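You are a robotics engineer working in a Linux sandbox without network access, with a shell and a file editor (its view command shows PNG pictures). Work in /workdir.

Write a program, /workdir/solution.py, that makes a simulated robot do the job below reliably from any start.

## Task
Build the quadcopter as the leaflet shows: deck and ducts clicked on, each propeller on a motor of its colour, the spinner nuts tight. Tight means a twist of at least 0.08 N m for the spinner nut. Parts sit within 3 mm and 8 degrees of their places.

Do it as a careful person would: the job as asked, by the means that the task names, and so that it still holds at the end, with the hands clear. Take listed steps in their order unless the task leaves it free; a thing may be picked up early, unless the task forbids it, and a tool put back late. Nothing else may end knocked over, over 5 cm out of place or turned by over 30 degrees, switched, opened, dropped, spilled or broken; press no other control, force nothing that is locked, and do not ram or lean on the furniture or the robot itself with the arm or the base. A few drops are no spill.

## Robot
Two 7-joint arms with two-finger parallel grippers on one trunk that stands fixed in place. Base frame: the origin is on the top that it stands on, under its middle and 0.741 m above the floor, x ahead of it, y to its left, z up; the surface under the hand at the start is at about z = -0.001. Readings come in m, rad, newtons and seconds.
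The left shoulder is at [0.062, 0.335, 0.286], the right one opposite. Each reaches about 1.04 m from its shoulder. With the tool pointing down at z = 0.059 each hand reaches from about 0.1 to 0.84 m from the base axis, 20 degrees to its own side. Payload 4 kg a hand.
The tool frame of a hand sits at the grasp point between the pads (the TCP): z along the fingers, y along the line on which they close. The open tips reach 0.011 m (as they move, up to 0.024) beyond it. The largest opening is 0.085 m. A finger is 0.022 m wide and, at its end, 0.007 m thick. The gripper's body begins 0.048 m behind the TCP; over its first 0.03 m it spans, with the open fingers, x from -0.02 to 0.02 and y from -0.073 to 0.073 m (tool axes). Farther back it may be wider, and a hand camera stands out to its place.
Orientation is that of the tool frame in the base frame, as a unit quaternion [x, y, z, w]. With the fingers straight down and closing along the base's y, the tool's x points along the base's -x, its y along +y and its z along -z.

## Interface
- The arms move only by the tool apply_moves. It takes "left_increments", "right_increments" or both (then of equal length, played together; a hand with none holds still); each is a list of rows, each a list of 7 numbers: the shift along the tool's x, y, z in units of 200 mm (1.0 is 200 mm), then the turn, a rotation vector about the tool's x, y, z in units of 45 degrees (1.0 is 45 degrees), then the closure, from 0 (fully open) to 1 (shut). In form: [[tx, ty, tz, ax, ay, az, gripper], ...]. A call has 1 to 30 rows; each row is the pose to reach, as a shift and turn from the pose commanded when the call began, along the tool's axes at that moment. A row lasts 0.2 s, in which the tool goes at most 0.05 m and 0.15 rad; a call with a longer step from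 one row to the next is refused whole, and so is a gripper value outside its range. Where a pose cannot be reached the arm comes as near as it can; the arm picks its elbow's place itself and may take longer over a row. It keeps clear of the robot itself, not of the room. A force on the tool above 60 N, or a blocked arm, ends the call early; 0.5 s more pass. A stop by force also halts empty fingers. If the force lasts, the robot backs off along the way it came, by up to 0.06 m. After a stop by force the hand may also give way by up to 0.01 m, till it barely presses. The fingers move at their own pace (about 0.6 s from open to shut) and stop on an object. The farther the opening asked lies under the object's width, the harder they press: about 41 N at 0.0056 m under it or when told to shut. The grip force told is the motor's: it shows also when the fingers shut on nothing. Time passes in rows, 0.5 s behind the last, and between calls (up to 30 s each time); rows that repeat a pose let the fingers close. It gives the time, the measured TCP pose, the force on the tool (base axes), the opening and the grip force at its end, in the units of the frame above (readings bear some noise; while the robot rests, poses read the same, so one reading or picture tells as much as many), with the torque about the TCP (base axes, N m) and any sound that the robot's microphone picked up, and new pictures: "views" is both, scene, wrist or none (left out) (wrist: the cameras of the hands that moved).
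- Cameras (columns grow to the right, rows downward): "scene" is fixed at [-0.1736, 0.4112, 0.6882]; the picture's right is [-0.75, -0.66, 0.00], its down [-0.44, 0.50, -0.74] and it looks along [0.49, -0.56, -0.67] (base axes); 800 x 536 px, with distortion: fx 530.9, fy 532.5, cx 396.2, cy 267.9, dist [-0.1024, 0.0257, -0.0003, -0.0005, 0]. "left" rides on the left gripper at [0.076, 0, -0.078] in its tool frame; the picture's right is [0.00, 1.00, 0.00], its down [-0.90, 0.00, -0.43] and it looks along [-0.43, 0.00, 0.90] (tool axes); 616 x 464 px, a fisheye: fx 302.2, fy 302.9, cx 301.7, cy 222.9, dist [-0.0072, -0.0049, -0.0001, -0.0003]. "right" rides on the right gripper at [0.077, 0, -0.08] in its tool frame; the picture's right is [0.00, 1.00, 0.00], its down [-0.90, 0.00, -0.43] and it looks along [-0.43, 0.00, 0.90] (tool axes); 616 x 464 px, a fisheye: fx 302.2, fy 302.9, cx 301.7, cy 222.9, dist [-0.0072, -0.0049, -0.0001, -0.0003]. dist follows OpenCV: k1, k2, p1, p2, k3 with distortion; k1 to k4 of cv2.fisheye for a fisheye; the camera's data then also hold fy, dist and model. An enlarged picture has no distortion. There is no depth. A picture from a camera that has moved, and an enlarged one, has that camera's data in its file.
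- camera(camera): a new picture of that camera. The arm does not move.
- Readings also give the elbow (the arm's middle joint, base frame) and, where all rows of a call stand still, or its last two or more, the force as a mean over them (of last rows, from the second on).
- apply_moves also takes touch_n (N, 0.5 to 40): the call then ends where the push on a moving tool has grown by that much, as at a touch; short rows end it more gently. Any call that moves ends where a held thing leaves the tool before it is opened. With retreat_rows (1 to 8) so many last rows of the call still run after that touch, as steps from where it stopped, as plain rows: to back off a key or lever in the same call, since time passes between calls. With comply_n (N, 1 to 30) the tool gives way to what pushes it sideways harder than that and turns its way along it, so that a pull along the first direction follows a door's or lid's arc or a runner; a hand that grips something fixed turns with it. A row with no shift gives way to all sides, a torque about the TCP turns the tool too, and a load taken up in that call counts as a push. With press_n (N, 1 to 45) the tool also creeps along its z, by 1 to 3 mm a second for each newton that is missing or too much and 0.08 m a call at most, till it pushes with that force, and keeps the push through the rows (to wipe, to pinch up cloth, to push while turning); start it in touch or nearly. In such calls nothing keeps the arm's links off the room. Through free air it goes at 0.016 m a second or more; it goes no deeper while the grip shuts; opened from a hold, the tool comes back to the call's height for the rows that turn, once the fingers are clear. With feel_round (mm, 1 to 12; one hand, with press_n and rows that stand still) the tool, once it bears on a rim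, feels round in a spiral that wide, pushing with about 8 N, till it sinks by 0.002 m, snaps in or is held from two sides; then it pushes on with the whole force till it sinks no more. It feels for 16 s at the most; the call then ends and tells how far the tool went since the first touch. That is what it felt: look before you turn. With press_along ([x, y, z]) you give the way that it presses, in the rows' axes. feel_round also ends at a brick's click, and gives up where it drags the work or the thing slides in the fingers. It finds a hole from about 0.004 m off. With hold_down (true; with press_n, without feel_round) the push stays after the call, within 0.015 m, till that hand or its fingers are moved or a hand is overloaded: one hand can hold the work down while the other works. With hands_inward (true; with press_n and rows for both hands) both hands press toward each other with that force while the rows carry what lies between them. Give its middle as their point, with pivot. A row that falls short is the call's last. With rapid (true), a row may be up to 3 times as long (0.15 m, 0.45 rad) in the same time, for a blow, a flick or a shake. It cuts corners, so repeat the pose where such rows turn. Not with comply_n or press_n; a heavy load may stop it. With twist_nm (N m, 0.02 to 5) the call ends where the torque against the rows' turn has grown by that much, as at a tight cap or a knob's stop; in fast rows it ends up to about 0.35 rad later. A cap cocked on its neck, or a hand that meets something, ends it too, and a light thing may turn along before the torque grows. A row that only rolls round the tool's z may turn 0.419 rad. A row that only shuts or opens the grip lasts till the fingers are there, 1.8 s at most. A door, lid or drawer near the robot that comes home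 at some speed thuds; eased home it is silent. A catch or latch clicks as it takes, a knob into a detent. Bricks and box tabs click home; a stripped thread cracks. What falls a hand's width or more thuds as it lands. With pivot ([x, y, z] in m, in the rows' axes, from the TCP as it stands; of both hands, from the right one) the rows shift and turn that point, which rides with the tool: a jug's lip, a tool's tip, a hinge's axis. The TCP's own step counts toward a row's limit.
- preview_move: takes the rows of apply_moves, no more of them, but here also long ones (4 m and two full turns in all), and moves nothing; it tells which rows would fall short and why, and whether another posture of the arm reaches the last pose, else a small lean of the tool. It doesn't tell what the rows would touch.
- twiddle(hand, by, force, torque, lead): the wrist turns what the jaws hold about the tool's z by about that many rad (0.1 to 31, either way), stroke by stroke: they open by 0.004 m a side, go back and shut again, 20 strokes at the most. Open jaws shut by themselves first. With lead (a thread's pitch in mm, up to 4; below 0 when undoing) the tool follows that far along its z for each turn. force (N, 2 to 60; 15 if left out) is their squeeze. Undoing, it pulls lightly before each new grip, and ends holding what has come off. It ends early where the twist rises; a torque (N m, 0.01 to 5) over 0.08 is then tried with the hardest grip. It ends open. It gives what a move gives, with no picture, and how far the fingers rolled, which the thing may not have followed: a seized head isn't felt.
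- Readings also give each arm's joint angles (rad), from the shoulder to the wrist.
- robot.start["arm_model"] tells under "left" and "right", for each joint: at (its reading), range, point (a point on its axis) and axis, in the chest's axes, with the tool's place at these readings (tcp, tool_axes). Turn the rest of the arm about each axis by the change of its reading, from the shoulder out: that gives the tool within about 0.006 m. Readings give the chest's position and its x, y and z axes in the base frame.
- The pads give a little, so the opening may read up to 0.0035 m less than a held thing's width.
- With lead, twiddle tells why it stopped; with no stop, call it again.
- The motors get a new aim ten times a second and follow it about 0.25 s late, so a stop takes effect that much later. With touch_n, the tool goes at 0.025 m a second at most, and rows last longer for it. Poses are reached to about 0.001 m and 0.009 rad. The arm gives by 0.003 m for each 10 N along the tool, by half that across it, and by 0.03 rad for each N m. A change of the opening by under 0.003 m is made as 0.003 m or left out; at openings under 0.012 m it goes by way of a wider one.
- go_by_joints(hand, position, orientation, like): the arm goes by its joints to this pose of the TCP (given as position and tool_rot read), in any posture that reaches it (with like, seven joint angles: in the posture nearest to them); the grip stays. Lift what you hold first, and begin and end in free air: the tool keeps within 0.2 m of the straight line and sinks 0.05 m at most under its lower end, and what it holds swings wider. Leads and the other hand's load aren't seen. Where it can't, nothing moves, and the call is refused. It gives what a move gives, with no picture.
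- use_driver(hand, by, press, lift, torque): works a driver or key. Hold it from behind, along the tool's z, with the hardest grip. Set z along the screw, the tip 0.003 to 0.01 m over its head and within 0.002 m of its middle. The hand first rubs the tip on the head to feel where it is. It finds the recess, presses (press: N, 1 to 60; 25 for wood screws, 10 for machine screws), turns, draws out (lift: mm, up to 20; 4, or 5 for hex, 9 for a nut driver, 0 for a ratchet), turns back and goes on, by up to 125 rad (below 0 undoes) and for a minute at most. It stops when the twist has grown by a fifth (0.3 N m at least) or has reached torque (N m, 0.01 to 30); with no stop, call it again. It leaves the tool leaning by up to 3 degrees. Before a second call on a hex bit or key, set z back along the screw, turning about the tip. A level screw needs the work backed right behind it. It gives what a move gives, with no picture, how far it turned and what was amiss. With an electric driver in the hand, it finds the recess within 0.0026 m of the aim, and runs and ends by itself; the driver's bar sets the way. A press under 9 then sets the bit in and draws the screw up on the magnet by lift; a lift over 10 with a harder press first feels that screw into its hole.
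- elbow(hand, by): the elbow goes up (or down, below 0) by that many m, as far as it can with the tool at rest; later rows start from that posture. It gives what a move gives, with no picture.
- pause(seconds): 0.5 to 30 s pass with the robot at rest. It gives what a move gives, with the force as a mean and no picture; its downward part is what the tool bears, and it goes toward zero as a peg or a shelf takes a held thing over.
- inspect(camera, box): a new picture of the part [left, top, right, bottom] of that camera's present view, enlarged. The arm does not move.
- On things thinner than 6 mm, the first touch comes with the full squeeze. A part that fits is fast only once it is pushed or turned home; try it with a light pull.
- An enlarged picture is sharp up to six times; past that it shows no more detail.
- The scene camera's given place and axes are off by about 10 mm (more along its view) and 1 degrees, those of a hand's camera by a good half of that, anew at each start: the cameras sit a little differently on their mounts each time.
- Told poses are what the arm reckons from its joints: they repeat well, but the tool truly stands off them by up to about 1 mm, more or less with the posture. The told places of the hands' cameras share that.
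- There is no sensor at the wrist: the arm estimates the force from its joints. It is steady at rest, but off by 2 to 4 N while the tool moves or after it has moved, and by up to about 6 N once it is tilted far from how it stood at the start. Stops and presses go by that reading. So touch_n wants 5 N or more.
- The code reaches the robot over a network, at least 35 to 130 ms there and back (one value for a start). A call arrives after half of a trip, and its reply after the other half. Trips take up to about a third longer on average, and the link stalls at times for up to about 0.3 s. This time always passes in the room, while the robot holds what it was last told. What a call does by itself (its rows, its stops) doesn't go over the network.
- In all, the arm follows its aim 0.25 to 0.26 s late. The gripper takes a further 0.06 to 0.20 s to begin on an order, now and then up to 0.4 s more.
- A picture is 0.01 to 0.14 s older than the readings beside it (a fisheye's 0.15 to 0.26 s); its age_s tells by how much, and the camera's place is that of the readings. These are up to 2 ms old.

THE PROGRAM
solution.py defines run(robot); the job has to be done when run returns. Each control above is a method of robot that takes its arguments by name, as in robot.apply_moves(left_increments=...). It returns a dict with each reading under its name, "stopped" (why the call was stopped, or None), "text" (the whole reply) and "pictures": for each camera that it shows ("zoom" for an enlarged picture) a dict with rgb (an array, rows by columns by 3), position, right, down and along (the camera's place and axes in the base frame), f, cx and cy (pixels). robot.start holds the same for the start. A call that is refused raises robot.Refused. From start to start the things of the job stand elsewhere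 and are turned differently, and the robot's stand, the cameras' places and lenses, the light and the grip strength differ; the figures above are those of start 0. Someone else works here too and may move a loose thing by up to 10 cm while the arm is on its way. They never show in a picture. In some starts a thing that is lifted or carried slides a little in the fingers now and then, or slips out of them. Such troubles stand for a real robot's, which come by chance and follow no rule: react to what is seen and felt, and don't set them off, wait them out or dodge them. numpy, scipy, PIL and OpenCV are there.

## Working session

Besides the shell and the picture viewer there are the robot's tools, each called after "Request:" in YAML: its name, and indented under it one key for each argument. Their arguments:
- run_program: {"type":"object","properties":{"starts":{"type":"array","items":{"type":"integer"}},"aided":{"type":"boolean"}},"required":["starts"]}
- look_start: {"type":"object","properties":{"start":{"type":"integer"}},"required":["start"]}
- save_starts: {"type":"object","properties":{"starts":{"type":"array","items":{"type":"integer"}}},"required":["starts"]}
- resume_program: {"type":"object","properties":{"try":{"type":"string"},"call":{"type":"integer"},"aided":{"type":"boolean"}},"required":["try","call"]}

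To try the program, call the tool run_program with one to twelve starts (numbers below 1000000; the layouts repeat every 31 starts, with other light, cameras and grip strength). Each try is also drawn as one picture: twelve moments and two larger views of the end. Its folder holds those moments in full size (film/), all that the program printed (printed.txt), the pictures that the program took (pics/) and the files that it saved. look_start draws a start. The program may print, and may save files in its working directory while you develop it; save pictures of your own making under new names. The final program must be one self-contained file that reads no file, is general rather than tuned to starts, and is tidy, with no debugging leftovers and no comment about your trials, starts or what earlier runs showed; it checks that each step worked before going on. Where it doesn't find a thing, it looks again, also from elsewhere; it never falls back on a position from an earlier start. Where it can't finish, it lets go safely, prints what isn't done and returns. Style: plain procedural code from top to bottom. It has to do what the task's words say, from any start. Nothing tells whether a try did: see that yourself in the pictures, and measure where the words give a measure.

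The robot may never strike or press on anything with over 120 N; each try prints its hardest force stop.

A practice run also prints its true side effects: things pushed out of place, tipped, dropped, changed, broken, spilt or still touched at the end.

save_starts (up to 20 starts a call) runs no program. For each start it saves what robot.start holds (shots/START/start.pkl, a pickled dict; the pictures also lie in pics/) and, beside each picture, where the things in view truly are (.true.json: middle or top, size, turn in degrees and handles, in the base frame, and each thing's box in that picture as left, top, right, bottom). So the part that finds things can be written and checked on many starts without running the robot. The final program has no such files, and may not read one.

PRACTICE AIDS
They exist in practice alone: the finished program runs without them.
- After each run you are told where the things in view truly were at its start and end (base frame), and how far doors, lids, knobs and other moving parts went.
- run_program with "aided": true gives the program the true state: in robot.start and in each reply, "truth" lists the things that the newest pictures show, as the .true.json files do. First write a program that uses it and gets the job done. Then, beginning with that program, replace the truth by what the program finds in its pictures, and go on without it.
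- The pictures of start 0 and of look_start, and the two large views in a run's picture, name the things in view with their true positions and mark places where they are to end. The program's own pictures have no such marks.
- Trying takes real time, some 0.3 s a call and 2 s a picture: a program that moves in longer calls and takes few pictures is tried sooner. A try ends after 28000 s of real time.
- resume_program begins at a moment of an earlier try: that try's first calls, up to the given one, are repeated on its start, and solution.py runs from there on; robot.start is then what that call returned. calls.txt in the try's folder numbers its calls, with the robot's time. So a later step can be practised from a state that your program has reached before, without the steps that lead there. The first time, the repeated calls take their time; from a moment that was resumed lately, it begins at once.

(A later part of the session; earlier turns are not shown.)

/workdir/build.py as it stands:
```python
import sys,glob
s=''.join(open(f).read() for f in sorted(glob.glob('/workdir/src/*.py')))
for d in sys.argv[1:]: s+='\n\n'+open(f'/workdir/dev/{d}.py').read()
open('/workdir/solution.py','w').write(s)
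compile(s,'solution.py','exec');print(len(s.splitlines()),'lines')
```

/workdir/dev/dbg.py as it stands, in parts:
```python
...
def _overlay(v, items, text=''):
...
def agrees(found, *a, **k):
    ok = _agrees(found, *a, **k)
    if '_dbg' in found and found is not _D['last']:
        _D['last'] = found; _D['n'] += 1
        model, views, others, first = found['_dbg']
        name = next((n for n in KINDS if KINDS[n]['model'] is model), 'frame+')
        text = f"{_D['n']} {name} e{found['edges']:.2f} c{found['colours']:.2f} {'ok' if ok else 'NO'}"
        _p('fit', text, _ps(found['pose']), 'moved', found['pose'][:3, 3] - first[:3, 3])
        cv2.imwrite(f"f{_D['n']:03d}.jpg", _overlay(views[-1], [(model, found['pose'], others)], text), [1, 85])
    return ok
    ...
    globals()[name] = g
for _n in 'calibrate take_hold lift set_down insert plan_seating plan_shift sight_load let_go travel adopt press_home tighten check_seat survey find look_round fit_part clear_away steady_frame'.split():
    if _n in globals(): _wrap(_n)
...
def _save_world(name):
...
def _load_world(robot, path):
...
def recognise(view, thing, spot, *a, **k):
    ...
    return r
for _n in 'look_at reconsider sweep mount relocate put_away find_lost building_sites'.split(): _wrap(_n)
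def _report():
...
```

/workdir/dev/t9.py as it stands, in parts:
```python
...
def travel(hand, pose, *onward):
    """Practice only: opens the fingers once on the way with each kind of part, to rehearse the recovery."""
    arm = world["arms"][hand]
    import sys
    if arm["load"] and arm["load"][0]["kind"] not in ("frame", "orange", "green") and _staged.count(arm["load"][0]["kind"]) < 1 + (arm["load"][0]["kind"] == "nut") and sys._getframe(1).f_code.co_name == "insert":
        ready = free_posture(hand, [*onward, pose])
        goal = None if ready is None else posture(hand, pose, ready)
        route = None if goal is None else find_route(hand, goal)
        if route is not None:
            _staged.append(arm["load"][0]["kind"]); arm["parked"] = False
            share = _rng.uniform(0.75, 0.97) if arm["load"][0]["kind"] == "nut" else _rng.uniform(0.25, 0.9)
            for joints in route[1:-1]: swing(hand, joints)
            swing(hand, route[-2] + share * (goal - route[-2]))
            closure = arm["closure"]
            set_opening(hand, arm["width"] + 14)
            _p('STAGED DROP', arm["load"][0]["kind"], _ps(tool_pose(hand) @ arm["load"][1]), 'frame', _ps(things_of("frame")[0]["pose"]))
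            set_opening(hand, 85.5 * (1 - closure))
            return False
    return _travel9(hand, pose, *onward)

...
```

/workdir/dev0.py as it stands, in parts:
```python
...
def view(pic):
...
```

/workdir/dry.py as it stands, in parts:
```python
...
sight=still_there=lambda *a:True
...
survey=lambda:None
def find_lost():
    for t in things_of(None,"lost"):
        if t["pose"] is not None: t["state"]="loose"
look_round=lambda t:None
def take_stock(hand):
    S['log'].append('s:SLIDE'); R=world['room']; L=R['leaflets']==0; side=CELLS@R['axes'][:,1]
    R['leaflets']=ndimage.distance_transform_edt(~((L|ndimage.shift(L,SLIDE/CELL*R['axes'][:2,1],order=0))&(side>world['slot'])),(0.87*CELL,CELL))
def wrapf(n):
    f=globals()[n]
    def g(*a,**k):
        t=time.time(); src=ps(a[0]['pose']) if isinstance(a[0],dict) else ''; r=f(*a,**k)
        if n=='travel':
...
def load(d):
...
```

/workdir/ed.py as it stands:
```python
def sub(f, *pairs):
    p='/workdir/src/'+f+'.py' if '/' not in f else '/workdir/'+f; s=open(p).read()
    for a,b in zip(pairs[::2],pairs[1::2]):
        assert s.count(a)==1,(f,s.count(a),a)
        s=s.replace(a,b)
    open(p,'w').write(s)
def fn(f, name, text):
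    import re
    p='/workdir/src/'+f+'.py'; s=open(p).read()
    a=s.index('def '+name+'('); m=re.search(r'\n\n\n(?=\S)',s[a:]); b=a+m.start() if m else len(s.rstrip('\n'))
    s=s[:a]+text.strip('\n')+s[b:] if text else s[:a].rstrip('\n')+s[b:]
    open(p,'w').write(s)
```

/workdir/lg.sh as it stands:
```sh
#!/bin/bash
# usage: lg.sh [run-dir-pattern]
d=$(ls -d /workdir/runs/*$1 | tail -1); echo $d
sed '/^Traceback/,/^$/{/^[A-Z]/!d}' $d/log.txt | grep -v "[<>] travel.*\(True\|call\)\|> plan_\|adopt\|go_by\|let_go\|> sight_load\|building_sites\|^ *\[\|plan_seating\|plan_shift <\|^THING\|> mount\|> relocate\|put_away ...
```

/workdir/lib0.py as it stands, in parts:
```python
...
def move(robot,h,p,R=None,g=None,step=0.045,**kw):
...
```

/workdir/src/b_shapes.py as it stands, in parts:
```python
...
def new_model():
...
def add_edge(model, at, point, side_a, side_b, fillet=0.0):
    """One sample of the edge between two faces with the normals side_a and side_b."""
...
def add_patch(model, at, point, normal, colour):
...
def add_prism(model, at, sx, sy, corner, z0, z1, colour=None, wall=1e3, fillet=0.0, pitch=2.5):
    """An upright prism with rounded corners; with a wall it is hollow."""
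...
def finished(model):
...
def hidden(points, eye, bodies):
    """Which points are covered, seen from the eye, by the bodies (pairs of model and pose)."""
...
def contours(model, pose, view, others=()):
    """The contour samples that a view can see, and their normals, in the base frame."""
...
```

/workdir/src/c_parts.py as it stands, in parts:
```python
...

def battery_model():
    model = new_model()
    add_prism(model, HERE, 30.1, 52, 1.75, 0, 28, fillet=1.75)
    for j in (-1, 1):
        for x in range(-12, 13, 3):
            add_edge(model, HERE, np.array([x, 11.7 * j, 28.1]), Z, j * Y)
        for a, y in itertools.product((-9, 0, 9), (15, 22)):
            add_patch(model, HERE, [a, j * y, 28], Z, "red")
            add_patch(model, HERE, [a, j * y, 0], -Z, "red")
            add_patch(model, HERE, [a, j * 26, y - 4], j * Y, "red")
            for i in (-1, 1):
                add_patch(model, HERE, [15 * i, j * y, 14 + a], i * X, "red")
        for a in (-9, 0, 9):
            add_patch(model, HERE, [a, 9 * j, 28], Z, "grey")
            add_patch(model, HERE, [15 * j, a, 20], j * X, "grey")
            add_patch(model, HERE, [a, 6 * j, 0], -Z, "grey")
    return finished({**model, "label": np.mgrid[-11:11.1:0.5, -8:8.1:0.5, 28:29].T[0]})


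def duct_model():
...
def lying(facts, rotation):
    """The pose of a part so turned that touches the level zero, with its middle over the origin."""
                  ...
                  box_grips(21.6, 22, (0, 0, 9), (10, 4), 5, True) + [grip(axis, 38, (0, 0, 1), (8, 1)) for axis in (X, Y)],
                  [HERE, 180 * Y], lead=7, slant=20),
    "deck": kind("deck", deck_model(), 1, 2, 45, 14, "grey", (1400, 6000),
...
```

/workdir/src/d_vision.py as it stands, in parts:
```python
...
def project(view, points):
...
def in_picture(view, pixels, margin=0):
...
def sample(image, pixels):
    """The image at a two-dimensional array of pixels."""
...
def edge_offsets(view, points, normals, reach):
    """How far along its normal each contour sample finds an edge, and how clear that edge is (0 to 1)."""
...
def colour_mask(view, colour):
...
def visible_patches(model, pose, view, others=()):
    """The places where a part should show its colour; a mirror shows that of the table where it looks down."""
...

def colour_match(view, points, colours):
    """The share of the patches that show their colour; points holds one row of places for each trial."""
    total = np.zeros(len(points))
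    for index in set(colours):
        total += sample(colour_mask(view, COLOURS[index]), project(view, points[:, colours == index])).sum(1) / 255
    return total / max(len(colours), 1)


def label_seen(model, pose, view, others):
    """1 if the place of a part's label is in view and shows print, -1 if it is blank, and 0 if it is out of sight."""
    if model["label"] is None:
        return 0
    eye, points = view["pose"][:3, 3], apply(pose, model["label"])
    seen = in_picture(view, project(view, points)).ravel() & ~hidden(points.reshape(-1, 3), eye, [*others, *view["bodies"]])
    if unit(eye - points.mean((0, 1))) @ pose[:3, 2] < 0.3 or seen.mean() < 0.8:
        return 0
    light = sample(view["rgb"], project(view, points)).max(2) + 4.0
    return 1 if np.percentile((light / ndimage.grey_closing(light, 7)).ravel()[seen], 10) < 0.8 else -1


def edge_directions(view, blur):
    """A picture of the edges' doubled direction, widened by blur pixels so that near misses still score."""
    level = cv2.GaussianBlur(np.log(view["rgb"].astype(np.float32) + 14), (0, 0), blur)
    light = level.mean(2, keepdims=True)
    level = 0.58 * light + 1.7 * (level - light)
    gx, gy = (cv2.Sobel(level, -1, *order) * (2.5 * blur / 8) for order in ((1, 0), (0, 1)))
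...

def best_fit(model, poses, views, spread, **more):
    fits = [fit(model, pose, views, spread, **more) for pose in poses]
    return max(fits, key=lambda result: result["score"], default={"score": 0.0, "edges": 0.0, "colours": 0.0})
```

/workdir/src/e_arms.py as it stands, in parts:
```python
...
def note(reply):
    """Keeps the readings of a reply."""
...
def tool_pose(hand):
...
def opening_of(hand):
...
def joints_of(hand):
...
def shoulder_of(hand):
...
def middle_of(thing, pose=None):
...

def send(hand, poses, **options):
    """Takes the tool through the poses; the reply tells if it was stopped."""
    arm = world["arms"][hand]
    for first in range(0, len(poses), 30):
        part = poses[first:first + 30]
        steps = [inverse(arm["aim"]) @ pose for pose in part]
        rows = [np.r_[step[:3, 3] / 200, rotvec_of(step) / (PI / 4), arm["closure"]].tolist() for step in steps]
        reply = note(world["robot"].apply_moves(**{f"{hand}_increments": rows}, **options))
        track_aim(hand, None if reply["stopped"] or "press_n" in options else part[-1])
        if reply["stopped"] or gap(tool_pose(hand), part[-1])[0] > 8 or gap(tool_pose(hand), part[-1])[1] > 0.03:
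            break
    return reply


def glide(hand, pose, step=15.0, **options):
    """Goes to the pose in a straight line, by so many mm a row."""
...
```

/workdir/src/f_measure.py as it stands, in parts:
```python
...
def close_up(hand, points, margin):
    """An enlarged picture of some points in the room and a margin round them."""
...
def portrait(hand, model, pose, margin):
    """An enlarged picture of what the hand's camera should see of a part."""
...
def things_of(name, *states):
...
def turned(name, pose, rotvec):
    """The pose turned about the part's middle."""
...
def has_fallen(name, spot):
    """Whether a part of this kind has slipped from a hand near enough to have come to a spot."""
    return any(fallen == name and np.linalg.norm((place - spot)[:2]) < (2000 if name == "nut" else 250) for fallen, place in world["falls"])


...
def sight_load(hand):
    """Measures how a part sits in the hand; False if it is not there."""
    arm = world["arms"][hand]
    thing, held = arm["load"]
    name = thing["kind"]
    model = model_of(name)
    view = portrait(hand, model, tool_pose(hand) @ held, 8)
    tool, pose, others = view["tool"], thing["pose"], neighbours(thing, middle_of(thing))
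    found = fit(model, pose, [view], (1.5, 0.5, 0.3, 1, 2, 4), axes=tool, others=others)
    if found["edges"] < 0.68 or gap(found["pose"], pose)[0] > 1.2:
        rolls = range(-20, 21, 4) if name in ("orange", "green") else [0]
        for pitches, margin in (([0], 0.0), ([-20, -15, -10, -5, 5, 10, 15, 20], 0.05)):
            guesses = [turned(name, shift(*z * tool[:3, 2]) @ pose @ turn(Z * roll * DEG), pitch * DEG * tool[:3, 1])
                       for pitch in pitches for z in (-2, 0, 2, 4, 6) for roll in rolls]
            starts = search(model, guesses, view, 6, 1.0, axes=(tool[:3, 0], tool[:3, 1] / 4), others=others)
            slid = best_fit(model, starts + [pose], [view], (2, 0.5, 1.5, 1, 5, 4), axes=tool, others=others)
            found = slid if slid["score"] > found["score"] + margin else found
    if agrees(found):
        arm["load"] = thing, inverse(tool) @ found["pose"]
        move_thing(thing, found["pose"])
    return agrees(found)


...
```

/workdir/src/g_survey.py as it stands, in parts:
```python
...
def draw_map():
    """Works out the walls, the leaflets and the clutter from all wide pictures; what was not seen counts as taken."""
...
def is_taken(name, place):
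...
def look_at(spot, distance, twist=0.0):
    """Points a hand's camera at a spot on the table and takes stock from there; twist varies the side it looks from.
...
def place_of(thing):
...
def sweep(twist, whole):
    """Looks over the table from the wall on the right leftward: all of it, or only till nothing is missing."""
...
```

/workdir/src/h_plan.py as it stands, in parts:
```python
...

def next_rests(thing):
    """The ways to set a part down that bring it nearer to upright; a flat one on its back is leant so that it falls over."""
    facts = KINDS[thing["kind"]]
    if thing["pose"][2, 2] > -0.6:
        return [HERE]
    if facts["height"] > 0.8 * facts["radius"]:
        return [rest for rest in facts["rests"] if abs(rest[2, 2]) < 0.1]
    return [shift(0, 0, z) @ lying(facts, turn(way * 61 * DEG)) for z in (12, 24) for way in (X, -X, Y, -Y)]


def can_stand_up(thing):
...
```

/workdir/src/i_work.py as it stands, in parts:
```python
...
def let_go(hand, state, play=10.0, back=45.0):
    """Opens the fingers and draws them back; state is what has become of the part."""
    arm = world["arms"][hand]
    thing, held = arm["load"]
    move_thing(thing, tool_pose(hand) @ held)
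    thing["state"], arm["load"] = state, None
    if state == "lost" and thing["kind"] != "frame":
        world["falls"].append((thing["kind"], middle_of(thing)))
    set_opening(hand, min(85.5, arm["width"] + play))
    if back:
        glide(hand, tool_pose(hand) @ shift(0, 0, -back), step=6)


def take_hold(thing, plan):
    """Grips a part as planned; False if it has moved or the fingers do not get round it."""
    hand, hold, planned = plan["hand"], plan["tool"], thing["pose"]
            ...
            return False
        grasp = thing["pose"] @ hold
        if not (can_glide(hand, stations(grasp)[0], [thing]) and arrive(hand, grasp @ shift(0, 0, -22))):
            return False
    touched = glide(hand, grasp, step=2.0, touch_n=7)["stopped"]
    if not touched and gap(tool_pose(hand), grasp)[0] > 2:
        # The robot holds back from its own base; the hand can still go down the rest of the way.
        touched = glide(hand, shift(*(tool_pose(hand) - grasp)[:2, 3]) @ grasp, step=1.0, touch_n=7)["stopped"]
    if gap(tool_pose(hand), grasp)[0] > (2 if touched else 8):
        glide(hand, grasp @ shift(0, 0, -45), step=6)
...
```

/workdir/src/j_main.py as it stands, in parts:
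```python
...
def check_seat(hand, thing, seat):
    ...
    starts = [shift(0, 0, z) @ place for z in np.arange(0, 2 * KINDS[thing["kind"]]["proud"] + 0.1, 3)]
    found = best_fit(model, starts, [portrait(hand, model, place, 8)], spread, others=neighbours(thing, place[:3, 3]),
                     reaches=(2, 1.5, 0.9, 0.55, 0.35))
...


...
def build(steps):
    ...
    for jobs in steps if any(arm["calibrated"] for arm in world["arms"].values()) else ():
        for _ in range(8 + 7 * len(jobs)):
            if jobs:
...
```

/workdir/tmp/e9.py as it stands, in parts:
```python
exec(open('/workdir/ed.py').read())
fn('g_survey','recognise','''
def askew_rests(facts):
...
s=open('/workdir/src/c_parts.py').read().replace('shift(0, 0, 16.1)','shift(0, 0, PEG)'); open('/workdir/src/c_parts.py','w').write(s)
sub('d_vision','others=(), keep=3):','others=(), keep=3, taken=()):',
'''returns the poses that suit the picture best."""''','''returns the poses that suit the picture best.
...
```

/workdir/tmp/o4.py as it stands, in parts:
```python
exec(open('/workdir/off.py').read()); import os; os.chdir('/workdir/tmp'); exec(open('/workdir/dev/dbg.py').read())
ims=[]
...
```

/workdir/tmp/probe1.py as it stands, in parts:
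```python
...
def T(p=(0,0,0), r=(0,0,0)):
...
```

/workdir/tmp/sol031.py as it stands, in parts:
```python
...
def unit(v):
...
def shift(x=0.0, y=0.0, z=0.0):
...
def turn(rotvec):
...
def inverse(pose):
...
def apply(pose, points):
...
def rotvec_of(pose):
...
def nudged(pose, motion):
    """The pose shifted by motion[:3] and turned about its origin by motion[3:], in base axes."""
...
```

```bash
cd /workdir && cp -r src src_bak9 && cat > tmp/e1.py <<'EOF'
exec(open('/workdir/ed.py').read())
# ---- vision: one view per fit, neutral colour share, underside of the battery
fn('d_vision','colour_match','''
def colour_match(view, points, colours):
    """The share of the patches that show their colour, middling if there are none; points holds a row of places for each trial."""
    total = np.full(len(points), 0.3)
    for index in set(colours):
        total += sample(colour_mask(view, COLOURS[index]), project(view, points[:, colours == index])).sum(1) / 255
    return total / (len(colours) + 0.5)
''')
fn('d_vision','label_seen','''
def label_seen(model, pose, view, others):
    """1 if a part's top shows its printed label, -1 if it is blank or the underside shows paper, and else 0."""
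    if model["label"] is None:
        return 0
    eye = view["pose"][:3, 3]
    facing = unit(eye - apply(pose, model["label"].mean((0, 1)) / 2)) @ pose[:3, 2]
    points = apply(pose, model["label"] * [1, 1, facing > 0])
    pixels = project(view, points)
    seen = in_picture(view, pixels).ravel() & ~hidden(points.reshape(-1, 3), eye, [*others, *view["bodies"]])
    if abs(facing) < 0.4 or seen.mean() < 0.8:
        return 0
    if facing < 0:
        return -int(sample(colour_mask(view, "grey"), pixels).mean() > 127)
    light = sample(view["rgb"], pixels).max(2) + 4.0
    return 1 if np.percentile((light / ndimage.grey_closing(light, 7)).ravel()[seen], 10) < 0.8 else -1
''')
fn('d_vision','fit','''
def fit(model, pose, view, spread, axes=HERE, others=(), reaches=(1.5, 0.9, 0.55, 0.35)):
    """Draws the model onto the edges in a picture. Spread is how far (mm, then degrees) it is expected to move.

    Returns the pose, the shares of the edges and of the colours that agree, and what the picture alone tells.
    """
    first = pose
    basis = np.kron(np.eye(2), axes[:3, :3])
    prior = basis @ np.diag((np.array(spread) * [1, 1, 1, DEG, DEG, DEG]) ** -2.0) @ basis.T
    for reach in reaches:
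        points, normals = contours(model, pose, view, others)
        if len(points) < 12:
            return {"pose": first, "edges": 0.0, "colours": 0.0, "score": 0.0, "certainty": np.zeros((6, 6))}
        scale = max(reach, 2.2 * np.median(np.linalg.norm(points - view["pose"][:3, 3], axis=1)) / view["f"])
        offsets, clear = edge_offsets(view, points, normals, scale)
        rows = np.hstack([normals, np.cross(points - pose[:3, 3], normals)])
        back = np.r_[first[:3, 3] - pose[:3, 3], rotvec_of(first @ inverse(pose))]
        motion = np.zeros(6)
        for softness in (1, 0.7, 0.5, 0.4, 0.4, 0.4):
            weights = clear / (1 + ((offsets - rows @ motion) / (softness * scale)) ** 2) ** 2 / (0.12 + 0.25 * scale) ** 2
            certainty = rows.T @ (rows * weights[:, None])
            motion = np.linalg.solve(certainty + prior, rows.T @ (weights * offsets) + prior @ back)
        pose = nudged(pose, motion)
    edges = np.mean((clear > 0.3) * np.exp(-((offsets - rows @ motion) / (0.8 * scale)) ** 2))
    patches, wanted = visible_patches(model, pose, view, others)
    colours, label = colour_match(view, patches[None], wanted)[0], label_seen(model, pose, view, others)
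    return {"pose": pose, "edges": edges * (label >= 0), "colours": colours, "certainty": certainty,
            "score": (edges * min(1.0, 0.3 + colours) + 0.15 * label) * (label >= 0)}
''')
sub('d_vision','def best_fit(model, poses, views, spread, **more):','def best_fit(model, poses, view, spread, **more):','fit(model, pose, views, spread, **more)','fit(model, pose, view, spread, **more)')
import re,glob
for f in glob.glob('/workdir/src/*.py'):
    s=open(f).read(); s=s.replace('[view]','view').replace('[portrait(hand, model, place, 8)]','portrait(hand, model, place, 8)'); open(f,'w').write(s)
sub('dev/dbg.py','_overlay(views[-1],','_overlay(views,')
fn('c_parts','battery_model','''
def battery_model():
    model = new_model()
    add_prism(model, HERE, 30.1, 52, 1.75, 0, 28, fillet=1.75)
    for j in (-1, 1):
        for x in range(-12, 13, 3):
            add_edge(model, HERE, np.array([x, 11.7 * j, 28.1]), Z, j * Y)
        for a, y in itertools.product((-9, 0, 9), (15, 22)):
            add_patch(model, HERE, [a, j * y, 28], Z, "red")
            add_patch(model, HERE, [a, j * y, 0], -Z, "red")
            add_patch(model, HERE, [a, j * 26, y - 4], j * Y, "red")
            for i in (-1, 1):
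                add_patch(model, HERE, [15 * i, j * y, 14 + a], i * X, "red")
        for a in (-9, 0, 9):
            add_patch(model, HERE, [a, 9 * j, 28], Z, "grey")
            add_patch(model, HERE, [15 * j, a, 20], j * X, "grey")
            add_patch(model, HERE, [a, 6 * j, 0], -Z, "red")
    return finished({**model, "label": np.mgrid[-11:11.1:0.5, -8:8.1:0.5, 28:29].T[0]})
''')
sub('c_parts','[HERE, 180 * Y], lead=7, slant=20)','[HERE, 180 * Y, 124 * X, 124 * Y], lead=7, slant=20)')
sub('f_measure','''        rolls = range(-20, 21, 4) if name in ("orange", "green") else [0]
''','''        most = {"orange": 20, "green": 20, "duct": 44}.get(name, 0)
''','for z in (-2, 0, 2, 4, 6) for roll in rolls]','for z in (-2, 0, 2, 4, 6) for roll in range(-most, most + 1, 4)]')
fn('h_plan','next_rests','''
def next_rests(thing):
    """The ways to set a part down that bring it nearer to upright; a flat one on its back is leant so that it falls over."""
    facts, level = KINDS[thing["kind"]], thing["pose"][2, 2]
    if facts["height"] > 0.8 * facts["radius"]:
        halfway = [rest for rest in facts["rests"] if abs(rest[2, 2]) < 0.1]
    else:
        halfway = [shift(0, 0, z) @ lying(facts, turn(way * lean * DEG)) for lean in (51, 61) for z in (12, 24) for way in (X, -X, Y, -Y)]
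    return [HERE] * bool(level > -0.6) + halfway * bool(level < -0.5)
''')
# ---- reach beside the own base
sub('e_arms','''def send(hand, poses, **options):''','''def rows_for(hand, poses):
    arm = world["arms"][hand]
    steps = [inverse(arm["aim"]) @ pose for pose in poses]
    return {f"{hand}_increments": [np.r_[step[:3, 3] / 200, rotvec_of(step) / (PI / 4), arm["closure"]].tolist() for step in steps]}


def meets_body(hand, pose):
    """Whether the robot would hold the hand back from a pose, as too near to its own body."""
    return "robot's body" in world["robot"].preview_move(**rows_for(hand, [pose]))["text"]


def send(hand, poses, **options):''','''    arm = world["arms"][hand]
    for first in range(0, len(poses), 30):
        part = poses[first:first + 30]
        steps = [inverse(arm["aim"]) @ pose for pose in part]
        rows = [np.r_[step[:3, 3] / 200, rotvec_of(step) / (PI / 4), arm["closure"]].tolist() for step in steps]
        reply = note(world["robot"].apply_moves(**{f"{hand}_increments": rows}, **options))
''','''    for first in range(0, len(poses), 30):
        part = poses[first:first + 30]
        reply = note(world["robot"].apply_moves(**rows_for(hand, part), **options))
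''')
sub('i_work','''def take_hold(thing, plan):''','''def grasp_at(hand, thing, hold):
    """The tool's pose for a hold. Close by the arm's base it is turned a little aside; the fingers then turn the part along."""
    grasps = [turned(thing["kind"], thing["pose"], Z * a * DEG) @ hold for a in (0, -7, 7, -14, 14)]
    cramped = np.linalg.norm((grasps[0][:3, 3] - shoulder_of(hand))[:2]) < 150
    return next((grasp for grasp in grasps if cramped and not meets_body(hand, grasp @ shift(0, 0, 2))), grasps[0])


def take_hold(thing, plan):''','''        grasp = thing["pose"] @ hold
''','''        grasp = grasp_at(hand, thing, hold)
''','''    if not touched and gap(tool_pose(hand), grasp)[0] > 2:
        # The robot holds back from its own base; the hand can still go down the rest of the way.
        touched = glide(hand, shift(*(tool_pose(hand) - grasp)[:2, 3]) @ grasp, step=1.0, touch_n=7)["stopped"]
    if gap(tool_pose(hand), grasp)[0] > (2 if touched else 8):''','''    if gap(tool_pose(hand), grasp)[0] > (2 if touched else 4):''',
'''    if state == "lost" and thing["kind"] != "frame":''','''    if (state == "lost" or thing["pose"][2, 2] < 0.8 and thing["kind"] != "nut") and thing["kind"] != "frame":''')
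sub('f_measure','"""Whether a part of this kind has slipped from a hand near enough to have come to a spot."""','"""Whether a part of this kind has slipped from a hand, or been tipped over, near enough to have come to a spot."""')
# ---- searching
fn('g_survey','look_round','''
def look_for(thing, place, distance):
    """Takes one look for a part round a place; one that has fallen may lie askew, on or against others."""
    name, hand = thing["kind"], look_at(place, distance, world["dice"].uniform(-2.3, 2.3))
    if hand is None or thing["state"] != "lost":
        return
    if name == "frame":
        recognise(close_up(hand, middle_of(thing), 210), thing, middle_of(thing), 95)
    elif not is_taken(name, middle_of(thing)) and thing["pose"][2, 3] > world["table"] + 9 and sight(hand, thing, 3):
        thing["state"] = "loose"
    elif has_fallen(name, place) and distance < 300:
        recognise(close_up(hand, place + 20 * Z, KINDS[name]["radius"] + 70), thing, place + 20 * Z, 55, askew=True)
        thing["faint"] = False
    draw_map()


def look_round(thing):
    """Looks for a part round the place where it was, from several sides."""
    for distance in (230, 310, 150):
        if thing["state"] == "lost" and thing["pose"] is not None:
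            look_for(thing, place_of(thing), distance)
''')
fn('g_survey','find_lost','''
def find_lost():
    """Looks for the parts that are not where they were: round there, all over the table, and then on the frame."""
    frame = things_of("frame")[0]
    for thing in things_of(None, "lost"):
        look_round(thing)
    sweep(world["dice"].uniform(-2.3, 2.3), False)
    for thing, (x, y, _) in itertools.product(things_of(None, "lost"), MOTORS):
        if thing["state"] == "lost" and frame["state"] != "lost" and has_fallen(thing["kind"], place_of(frame)):
            look_for(thing, apply(frame["pose"], [0.7 * x, 0.7 * y, 0]), 200)
''')
sub('j_main','range(8 + 7 * len(jobs))','range(12 + 8 * len(jobs))')
EOF
python3 tmp/e1.py && python3 build.py && grep -n "preview\|class \|def " dry.py | head -50
```

```text
2304 lines
3:def setj(hand,j):
13:def swing(hand,joints,pose=None):
15:def send(hand,poses,**o):
29:def tighten(hand): S['t']+=150; return True
30:def check_seat(hand,thing,seat): thing['pose']=things_of('frame')[0]['pose']@seat; return 0.
32:def find_lost():
36:def take_stock(hand):
39:def wrapf(n):
41:    def g(*a,**k):
52:def load(d):
```

```bash
cd /workdir && cat > tmp/e2.py <<'EOF'
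exec(open('/workdir/ed.py').read())
fn('g_survey','find_lost','''
def find_lost():
    """Looks for the parts that are not where they were: round there, all over the table, and then on the frame."""
    frame, strayed = things_of("frame")[0], [thing for thing in things_of(None, "lost") if thing["pose"] is not None]
    for thing in strayed:
        look_round(thing)
    sweep(world["dice"].uniform(-2.3, 2.3), False)
    for thing, (x, y, _) in itertools.product(strayed, MOTORS):
        if thing["state"] == "lost" and frame["state"] != "lost" and has_fallen(thing["kind"], place_of(frame)):
            look_for(thing, apply(frame["pose"], [0.7 * x, 0.7 * y, 0]), 200)
''')
EOF
python3 tmp/e2.py
cat > dev/t10.py <<'EOF'
_RUN, _CALL = open('/workdir/tmp/resume.txt').read().split()
def set_up(robot):
    _load_world(robot, f'/workdir/runs/{_RUN}/world.pkl')
    st = _pickle.load(open(f'/workdir/runs/{_RUN}/state{_CALL}.pkl', 'rb')); st.pop('jobs'); world.update(st); note(robot.start)
    for h, a in world['arms'].items():
        a.update(aim=tool_pose(h), samples=0, closure=1 - opening_of(h) / 85.5, parked=np.abs(joints_of(h) - a['home']).max() < 0.3, load=None)
    _D['calls'] = int(_CALL)
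def draw_map(): pass
def survey(): _save_world('world.pkl')
_build = build
def build(steps):
    for jobs in steps:
        jobs[:] = [(n, s) for n, s in jobs if not any(gap(t['on_frame'], s)[0] < 5 for t in things_of(n, 'seated'))]
    for jobs in steps[:4]: jobs.clear()
    _build(steps)
EOF
echo "033_start50 703" > tmp/resume.txt; python3 build.py dbg t10; sed -n 700,705p runs/033_start50/calls.txt
```

```text
2462 lines
700 1267.6 s go_by_joints
701 1268.7 s apply_moves
702 1269.9 s apply_moves
703 1270.8 s apply_moves
704 1272.6 s go_by_joints
705 1274.0 s apply_moves
```

Request:
resume_program:
  try: "033_start50"
  call: 703

```text
start 50: the program ran to its end; ended at 3520 s after 860 calls; force stops 0; side effects: none; picture: runs/035_start50/film.png
truly, at the start (base frame, m): quadcopter frame middle [0.303, -0.188, 0.017], turned 14.0 degrees; flight board middle [0.148, -0.256, 0.002], turned -96.0 degrees; small camera middle [0.501, -0.205, 0.009], turned 86.0 degrees; flight battery middle [0.54, -0.408, 0.009], turned -144.0 degrees; orange propeller middle [0.398, -0.315, 0.015], turned -76.0 degrees; green propeller middle [0.439, -0.305, 0.015], turned -76.0 degrees; green propeller middle [0.48, -0.294, 0.015], turned -76.0 degrees; orange propeller middle [0.521, -0.284, 0.015], turned -76.0 degrees; battery deck middle [0.283, -0.368, 0.002], turned -89.0 degrees; propeller duct middle [0.153, 0.119, 0.008], turned 5.0 degrees; propeller duct middle [0.264, 0.007, 0.008], turned -80.0 degrees; propeller duct middle [0.356, 0.174, 0.008], turned -53.0 degrees; propeller duct middle [0.4, -0.001, 0.008], turned 173.0 degrees; spinner nut middle [0.521, -0.129, 0.003], turned 124.0 degrees; spinner nut middle [0.45, -0.377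, 0.003], turned 109.0 degrees; spinner nut middle [0.47, -0.093, 0.003], turned -4.0 degrees
truly, at the end (base frame, m): quadcopter frame middle [0.357, 0.02, 0.017], turned 10.0 degrees; flight board middle [0.356, 0.025, 0.018], turned -169.0 degrees; small camera middle [0.367, -0.036, 0.021], turned 10.0 degrees; flight battery middle [0.357, 0.024, 0.05], turned -170.0 degrees; orange propeller middle [0.299, -0.041, 0.026], turned -80.0 degrees; green propeller middle [0.281, 0.057, 0.026], turned -80.0 degrees; green propeller middle [0.433, -0.016, 0.026], turned 101.0 degrees; orange propeller middle [0.415, 0.082, 0.026], turned -49.0 degrees; battery deck middle [0.356, 0.024, 0.04], turned 10.0 degrees; propeller duct middle [0.433, -0.017, 0.02], turned 100.0 degrees; propeller duct middle [0.281, 0.057, 0.02], turned -80.0 degrees; propeller duct middle [0.299, -0.041, 0.02], turned 100.0 degrees; propeller duct middle [0.415, 0.082, 0.02], turned 11.0 degrees; spinner nut middle [0.551, -0.124, 0.002], turned 85.0 degrees; spinner nut middle [0.433, -0.017, 0.041], turned -30.0 degrees; spinner nut middle [0.299, -0.041, 0.041], turned -58.0 degrees
Not fitted: spinner nut, spinner nut.
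```

```bash
cd /workdir; bash lg.sh 035_start50 | grep -v "SWING\|frame+\|> sweep\|> lift\|sight_load\|plan_shift\|recognise.*False\|look_at\|touch_n\|TWIDDLE\|twiddle\|SEAT" | grep -v "fit.*NO" | cut -c1-170 | awk '/ADVANCE \[.nut/{p=1} p' | head -170
```

```text
==== ADVANCE ['nut', 'nut', 'nut', 'nut'] call 760
 > take_hold <nut loose [ 526.34 -136.8 2.22] yaw 124.7 tilt 90.0> <plan right w23.2 o39.2 cost 1.27 hold [-20.01 0. 9.5 ] yaw -90.0 tilt 90.0 target [436.09 -18.8 2.36] 
 < take_hold False (13.5s)
< relocate False (13.5s)
==== ADVANCE ['nut', 'nut', 'nut', 'nut'] call 765
> find_lost [call 765 t 1408.9]
 > look_round <nut lost [ 526.34 -136.8 2.22] yaw 124.7 tilt 90.0> [call 765 t 1408.9]
 fit 25 nut e0.79 c0.90 ok [ 530.53 -112.58 -6.62] yaw 71.6 tilt 21.2 moved [-0.31 -0.43 -3.22]
 fit 26 nut e0.94 c0.73 ok [ 532.86 -117.45 -9.17] yaw 133.8 tilt 10.1 moved [ 0.42 -0.22 -5.77]
 fit 27 nut e0.80 c0.60 ok [346.21 -92.46 2.24] yaw -143.8 tilt 90.0 moved [ 0.21 0.17 -0. ]
 recognise right nut [327.8 -93. 2.24] True 2.5s
 fit 28 nut e0.82 c0.90 ok [140.74 243.21 -5.93] yaw 20.6 tilt 0.0 moved [ 0.32 -1.35 -0.01]
 recognise right nut [131.07 247.5 2.24] True 0.9s
 fit 32 nut e0.71 c0.97 ok [ 629.46 -273.82 2.24] yaw -98.5 tilt 90.0 moved [-0.46 0.06 0.01]
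 recognise right nut [ 618.07 -290.35 2.24] True 1.0s
 > take_hold <nut loose [ 538.45 -120.64 6.78] yaw 128.4 tilt 117.0> <plan left w21.16946861306418 o29.16946861306418 cost 9.52 hold [-24.43 1.73 12.49] yaw -139.1 tilt 1
 fit 33 nut e0.76 c0.97 ok [ 537.62 -121.46 7.05] yaw 128.6 tilt 117.0 moved [-0.83 -0.82 0.01]
 fit 34 nut e0.84 c0.97 ok [ 537.57 -121.5 7.13] yaw 128.6 tilt 117.0 moved [-0.05 -0.04 0.08]
 < take_hold False (15.3s)
< relocate False (15.3s)
==== ADVANCE ['nut', 'nut', 'nut', 'nut'] call 830
 > take_hold <nut loose [ 537.58 -121.4 7.06] yaw 128.9 tilt 116.9> <plan left w21.16946861306418 o29.16946861306418 cost 4.76 hold [-22.83 2.93 4.43] yaw 40.9 tilt 64.3 
 fit 35 nut e0.83 c0.97 ok [ 550.63 -128.33 5.35] yaw 147.7 tilt 103.3 moved [-2.64 -6.89 10.86]
 < take_hold False (10.9s)
< relocate False (10.9s)
> make_room [{'kind': 'nut', 'pose': array([[ 0.46, -0.34, -0.82, 550.63],
 > slide_leaflet [call 835 t 1573.7]
 < slide_leaflet True (19.9s)
< make_room True (19.9s)
==== ADVANCE ['nut', 'nut', 'nut', 'nut'] call 845
 > take_hold <nut loose [ 550.63 -128.33 5.35] yaw 147.7 tilt 103.3> <plan left w23.2 o39.2 cost 9.16 hold [-24.14 -0.32 9.18] yaw -117.2 tilt 104.0 target [439.47 -5.02 
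 fit 36 nut e0.79 c0.98 ok [ 551. -128.43 5.22] yaw 147.6 tilt 100.2 moved [ 0.37 -0.1 -0.13]
 fit 37 nut e0.81 c0.97 ok [ 550.98 -128.27 4.6 ] yaw 147.9 tilt 99.8 moved [-0.01 0.16 -0.62]
 < take_hold False (27.8s)
< relocate False (27.8s)
==== ADVANCE ['nut', 'nut', 'nut', 'nut'] call 859
> make_room [{'kind': 'nut', 'pose': array([[ 0.41, -0.37, -0.83, 551.12],
 > clear_away <nut loose [ 684.38 -313.56 2.26] yaw -53.2 tilt 90.0> [call 859 t 1645.0]
 < relocate False (0.0s)
 < clear_away False (2.8s)
 > clear_away <nut loose [ 629.46 -273.82 2.24] yaw -98.5 tilt 90.0> [call 859 t 1645.0]
 < relocate False (0.0s)
 < clear_away False (3.1s)
 > take_hold <frame loose [ 304.39 -189.83 -5.65] yaw 14.4 tilt 0.1> <plan left w44 o60.0 cost 0.65 hold [ 0. -0. 29.49] yaw -90.0 tilt 180.0 target [360. 20. -5.79] yaw 
 < take_hold True (30.4s)
 < lift True (9.5s)
 > set_down left [360. 20. -5.79] yaw 14.4 tilt 0.0 [call 870 t 1690.4]
 < set_down True (40.0s)
 < relocate True (80.0s)
< make_room True (88.7s)
==== ADVANCE ['nut', 'nut', 'nut', 'nut'] call 880
 > take_hold <nut loose [ 334.04 -150.69 12.51] yaw 49.7 tilt 106.9> <plan left w16.3 o32.3 cost 1.63 hold [-17.51 -0. 2.91] yaw 0.0 tilt 80.0 target [178.6 -35.07 2.36] 
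 < take_hold False (12.1s)
< relocate False (12.1s)
==== ADVANCE ['nut', 'nut', 'nut', 'nut'] call 886
> find_lost [call 886 t 1722.9]
 > look_round <nut lost [ 334.04 -150.69 12.51] yaw 49.7 tilt 106.9> [call 886 t 1722.9]
 fit 44 nut e0.79 c0.97 ok [361.85 -86.53 2.47] yaw -73.5 tilt 90.0 moved [-0.02 0.35 -0.01]
 recognise left nut [373.72 -99.42 2.48] True 1.9s
 fit 45 nut e0.73 c0.97 ok [362.46 -86.77 2.48] yaw -74.2 tilt 90.0 moved [ 0.08 -0.02 -0. ]
 recognise left nut [374.22 -99.27 2.48] True 2.1s
 fit 46 nut e0.83 c0.98 ok [ 374.9 -103.76 2.23] yaw -16.8 tilt 90.0 moved [ 0.45 -0.28 -0.01]
 recognise right nut [ 388.13 -104.69 2.24] True 2.1s
 fit 47 nut e0.77 c0.97 ok [ 376.19 -102.17 2.24] yaw -17.1 tilt 90.0 moved [-0.26 -0.17 0. ]
 recognise right nut [ 386.53 -104.4 2.24] True 2.2s
 > take_hold <nut loose [ 376.19 -102.17 2.24] yaw -17.1 tilt 90.0> <plan right w16.3 o32.3 cost 9.81 hold [-19.31 -0. 19.87] yaw 0.0 tilt 130.0 target [175. -25. -5.79] 
 fit 48 nut e0.77 c0.98 ok [ 376.76 -103.12 2.22] yaw -17.2 tilt 90.0 moved [ 0.57 -0.94 -0.02]
 fit 49 nut e0.76 c0.98 ok [ 376.54 -102.88 2.1 ] yaw -17.2 tilt 90.0 moved [-0.22 0.24 -0.14]
 < take_hold True (11.9s)
 < lift True (3.1s)
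 > set_down right [175. -25. -5.79] yaw 133.7 tilt 0.0 [call 918 t 1789.7]
 fit 50 nut e0.82 c0.98 ok [175.7 -24.75 29.74] yaw 133.9 tilt 0.5 moved [ 0.25 0.29 -0.05]
 fit 51 nut e0.76 c0.98 ok [175.01 -24.61 -5.85] yaw 133.7 tilt 0.0 moved [0.01 0.39 0.07]
 < set_down True (28.9s)
< relocate True (43.9s)
==== ADVANCE ['nut', 'nut', 'nut', 'nut'] call 931
 > take_hold <nut loose [175.01 -24.61 -5.85] yaw 133.7 tilt 0.0> <plan right w16.3 o32.3 cost 2.52 hold [ 0. -0. 27.88] yaw -60.0 tilt 180.0 target [-68. -50. 36.] yaw 9
 fit 52 nut e0.67 c0.98 ok [175.78 -25.29 -5.91] yaw 133.7 tilt 0.0 moved [ 0.77 -0.68 0.01]
 fit 53 nut e0.72 c0.98 ok [175.69 -25.1 -5.86] yaw 133.7 tilt 0.0 moved [-0.09 0.19 0.06]
 < take_hold True (14.1s)
 < lift True (2.9s)
 > insert right [-68. -50. 39.6] yaw 90.0 tilt 0.0 [call 943 t 1842.3]
 fit 54 nut e0.80 c0.98 ok [307.33 -45.8 78.74] yaw 104.3 tilt 1.0 moved [ 0.17 -0.17 -0. ]
 fit 56 nut e0.83 c0.98 ok [306.69 -44.74 44.8 ] yaw 104.3 tilt 0.1 moved [ 0.03 -0.03 -0.04]
 fit 59 nut e0.85 c0.98 ok [307. -44.69 34.8 ] yaw 104.2 tilt 1.0 moved [-0.09 -0.08 -0.04]
 < insert True (22.6s)
 < tighten True (254.5s)
 fit 61 nut e0.83 c0.98 ok [303.19 -43.63 31.24] yaw 103.1 tilt 0.2 moved [-0.26 -0.19 -1.93]
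 < make_fast True (263.6s)
< mount True (303.2s)
==== ADVANCE ['nut', 'nut', 'nut'] call 961
 > take_hold <nut loose [362.46 -86.77 2.48] yaw -74.2 tilt 90.0> <plan right w16.3 o32.3 cost 7.57 hold [-15.14 -0. 22.58] yaw -180.0 tilt 150.0 target [ 400. -145. -5.7
 fit 62 nut e0.82 c0.98 ok [360.94 -84.69 2.28] yaw -74.2 tilt 90.0 moved [-1.51 2.07 0.04]
 fit 63 nut e0.76 c0.98 ok [361.61 -85.79 2.27] yaw -74.1 tilt 90.0 moved [ 0.66 -1.09 0.03]
 < take_hold True (19.2s)
 < lift True (2.8s)
 > set_down right [ 400. -145. -5.79] yaw -165.8 tilt 0.0 [call 974 t 2067.3]
 fit 64 nut e0.82 c0.98 ok [ 400.43 -144.76 29.75] yaw -165.3 tilt 1.2 moved [ 0.43 -0.09 -0.33]
 fit 65 nut e0.81 c0.98 ok [ 400.47 -146.14 -5.97] yaw -130.0 tilt 0.0 moved [ 0.47 0.06 -0.05]
 < set_down True (27.3s)
< relocate True (49.2s)
==== ADVANCE ['nut', 'nut', 'nut'] call 986
 > take_hold <nut loose [ 400.47 -146.14 -5.97] yaw -130.0 tilt 0.0> <plan right w16.3 o32.3 cost 2.46 hold [ 0. -0. 27.88] yaw 150.0 tilt 180.0 target [ 68. -50. 36.] ya
 fit 66 nut e0.71 c0.98 ok [ 399.3 -145.82 -5.89] yaw -165.8 tilt 0.0 moved [ 0.04 -0.88 0.03]
 fit 67 nut e0.75 c0.98 ok [ 400.06 -146.25 -5.86] yaw -165.8 tilt 0.0 moved [ 0.76 -0.43 0.05]
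 < take_hold True (12.5s)
 < lift True (3.2s)
 > insert right [ 68. -50. 39.6] yaw -30.0 tilt 0.0 [call 996 t 2112.6]
 fit 68 nut e0.85 c0.98 ok [435.83 -12.46 78.82] yaw -16.9 tilt 0.7 moved [ 0.05 0.33 -0.02]
 fit 70 nut e0.83 c0.98 ok [435.44 -12.82 44.73] yaw -16.9 tilt 0.2 moved [ 0.01 0.02 -0.03]
 fit 73 nut e0.82 c0.98 ok [435.9 -12.79 35.21] yaw -16.9 tilt 0.7 moved [-0.1 0.11 -0.01]
 < insert True (24.4s)
 < tighten True (265.4s)
 fit 75 nut e0.84 c0.98 ok [433.31 -16.3 31.14] yaw -19.3 tilt 0.2 moved [ 0.16 -0.12 -2.05]
 < make_fast True (274.1s)
< mount True (314.2s)
==== ADVANCE ['nut', 'nut'] call 1014
 > take_hold <nut loose [ 551.12 -128.88 4.37] yaw 147.9 tilt 99.6> <plan left w23.2 o39.2 cost 11.85 hold [-24.34 1.28 10.78] yaw -129.2 tilt 110.7 target [ 425.69 -145.
 fit 76 nut e0.65 c0.98 ok [ 558.18 -133.31 3.48] yaw 127.2 tilt 92.7 moved [-0.88 -1.2 -0.89]
 fit 77 nut e0.75 c0.98 ok [ 558.8 -132.58 3.11] yaw 129.2 tilt 90.3 moved [ 0.63 0.73 -0.37]
 < take_hold False (17.5s)
< relocate False (17.5s)
==== ADVANCE ['nut', 'nut'] call 1028
> make_room [{'kind': 'nut', 'pose': array([[ 0.44, -0.64, -0.63, 559.08],
< make_room False (0.0s)
==== ADVANCE ['nut', 'nut'] call 1028
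> find_lost [call 1028 t 2339.9]
 > look_round <nut lost [ 559.08 -132.16 3.61] yaw 129.0 tilt 91.0> [call 1028 t 2339.9]
 fit 79 nut e0.78 c0.97 ok [ 562.42 -125.33 4.3 ] yaw 175.4 tilt 90.4 moved [-0.26 1.32 0.7 ]
 > look_round <nut lost [ 684.38 -313.56 2.26] yaw -53.2 tilt 90.0> [call 1034 t 2354.7]
 fit 80 nut e0.77 c0.97 ok [ 684.46 -314.01 2.24] yaw -53.5 tilt 90.0 moved [-1.35 -0.34 0. ]
 recognise right nut [ 691.01 -321.82 2.24] True 1.0s
 fit 81 nut e0.75 c0.97 ok [ 684.35 -313.79 2.24] yaw -53.0 tilt 90.0 moved [0.43 0.44 0. ]
 recognise right nut [ 689.51 -320.11 2.24] True 0.9s
> make_room [{'kind': 'nut', 'pose': array([[ 0.05, -0.06, -1. , 562.42],
< make_room False (0.0s)
==== ADVANCE ['nut', 'nut'] call 1044
> find_lost [call 1044 t 2380.3]
 > look_round <nut lost [ 562.42 -125.33 4.3 ] yaw 175.4 tilt 90.4> [call 1044 t 2380.3]
 fit 82 nut e0.83 c0.97 ok [ 562.93 -123.9 3.24] yaw 176.0 tilt 87.9 moved [1.34 2.05 2.08]
 recognise right nut [ 548.83 -122.1 2.24] True 1.0s
 > look_round <nut lost [ 684.35 -313.79 2.24] yaw -53.0 tilt 90.0> [call 1048 t 2389.4]
 fit 83 nut e0.73 c0.97 ok [ 684.31 -314.11 2.26] yaw -53.1 tilt 90.0 moved [2.41 1.66 0.02]
 recognise right nut [ 691.26 -321.49 2.24] True 0.9s
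 fit 84 nut e0.85 c0.97 ok [ 562.55 -124.21 2.83] yaw 175.7 tilt 88.0 moved [ 3.3 -2.89 7.22]
 recognise right nut [ 551.18 -124.26 2.24] True 1.1s
 fit 85 nut e0.77 c0.97 ok [ 684.29 -313.61 2.24] yaw -53.0 tilt 90.0 moved [0.01 0.08 0. ]
 recognise right nut [ 689.87 -319.57 2.24] True 1.0s
> make_room [{'kind': 'nut', 'pose': array([[ -0.05, -0.07, -1. , 562.55],
< make_room False (0.0s)
==== ADVANCE ['nut', 'nut'] call 1063
> find_lost [call 1063 t 2414.1]
 > look_round <nut lost [ 562.55 -124.21 2.83] yaw 175.7 tilt 88.0> [call 1063 t 2414.1]
 fit 86 nut e0.86 c0.98 ok [ 562.39 -123.33 4.76] yaw 175.6 tilt 87.4 moved [-0.6 1.78 -0.81]
 recognise right nut [ 549.18 -122.95 2.24] True 1.0s
 > look_round <nut lost [ 684.29 -313.61 2.24] yaw -53.0 tilt 90.0> [call 1068 t 2425.1]
 fit 88 nut e0.73 c0.97 ok [ 684.28 -314.04 2.24] yaw -52.9 tilt 90.0 moved [ 0.25 0.02 -0. ]
 recognise right nut [ 689.63 -321.13 2.24] True 1.1s
 fit 89 nut e0.78 c0.97 ok [ 684.08 -313.78 2.24] yaw -53.0 tilt 90.0 moved [-0.14 -0.15 0.01]
 recognise right nut [ 688.61 -319.51 2.24] True 1.0s
> make_room [{'kind': 'nut', 'pose': array([[ -0.03, -0.08, -1. , 562.39],
< make_room False (0.0s)
==== ADVANCE ['nut', 'nut'] call 1078
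> find_lost [call 1078 t 2452.1]
 > look_round <nut lost [ 562.39 -123.33 4.76] yaw 175.6 tilt 87.4> [call 1078 t 2452.1]
 fit 90 nut e0.94 c0.96 ok [ 686.59 -313.63 2.24] yaw -53.6 tilt 90.0 moved [-0.2 0.17 -0. ]
 recognise right nut [ 693.59 -323.27 2.24] True 0.5s
 > look_round <nut lost [ 684.08 -313.78 2.24] yaw -53.0 tilt 90.0> [call 1082 t 2467.4]
 #1088 pause {'seconds': 0.5} pos [ 690.9 -322.1 224.1] F [-0.2, 1.7, 1.0] open 0.0847 0.1 []
 fit 91 nut e0.83 c0.98 ok [ 561.69 -126.06 2.23] yaw 175.9 tilt 90.0 moved [-0.06 -0.21 -0.01]
```

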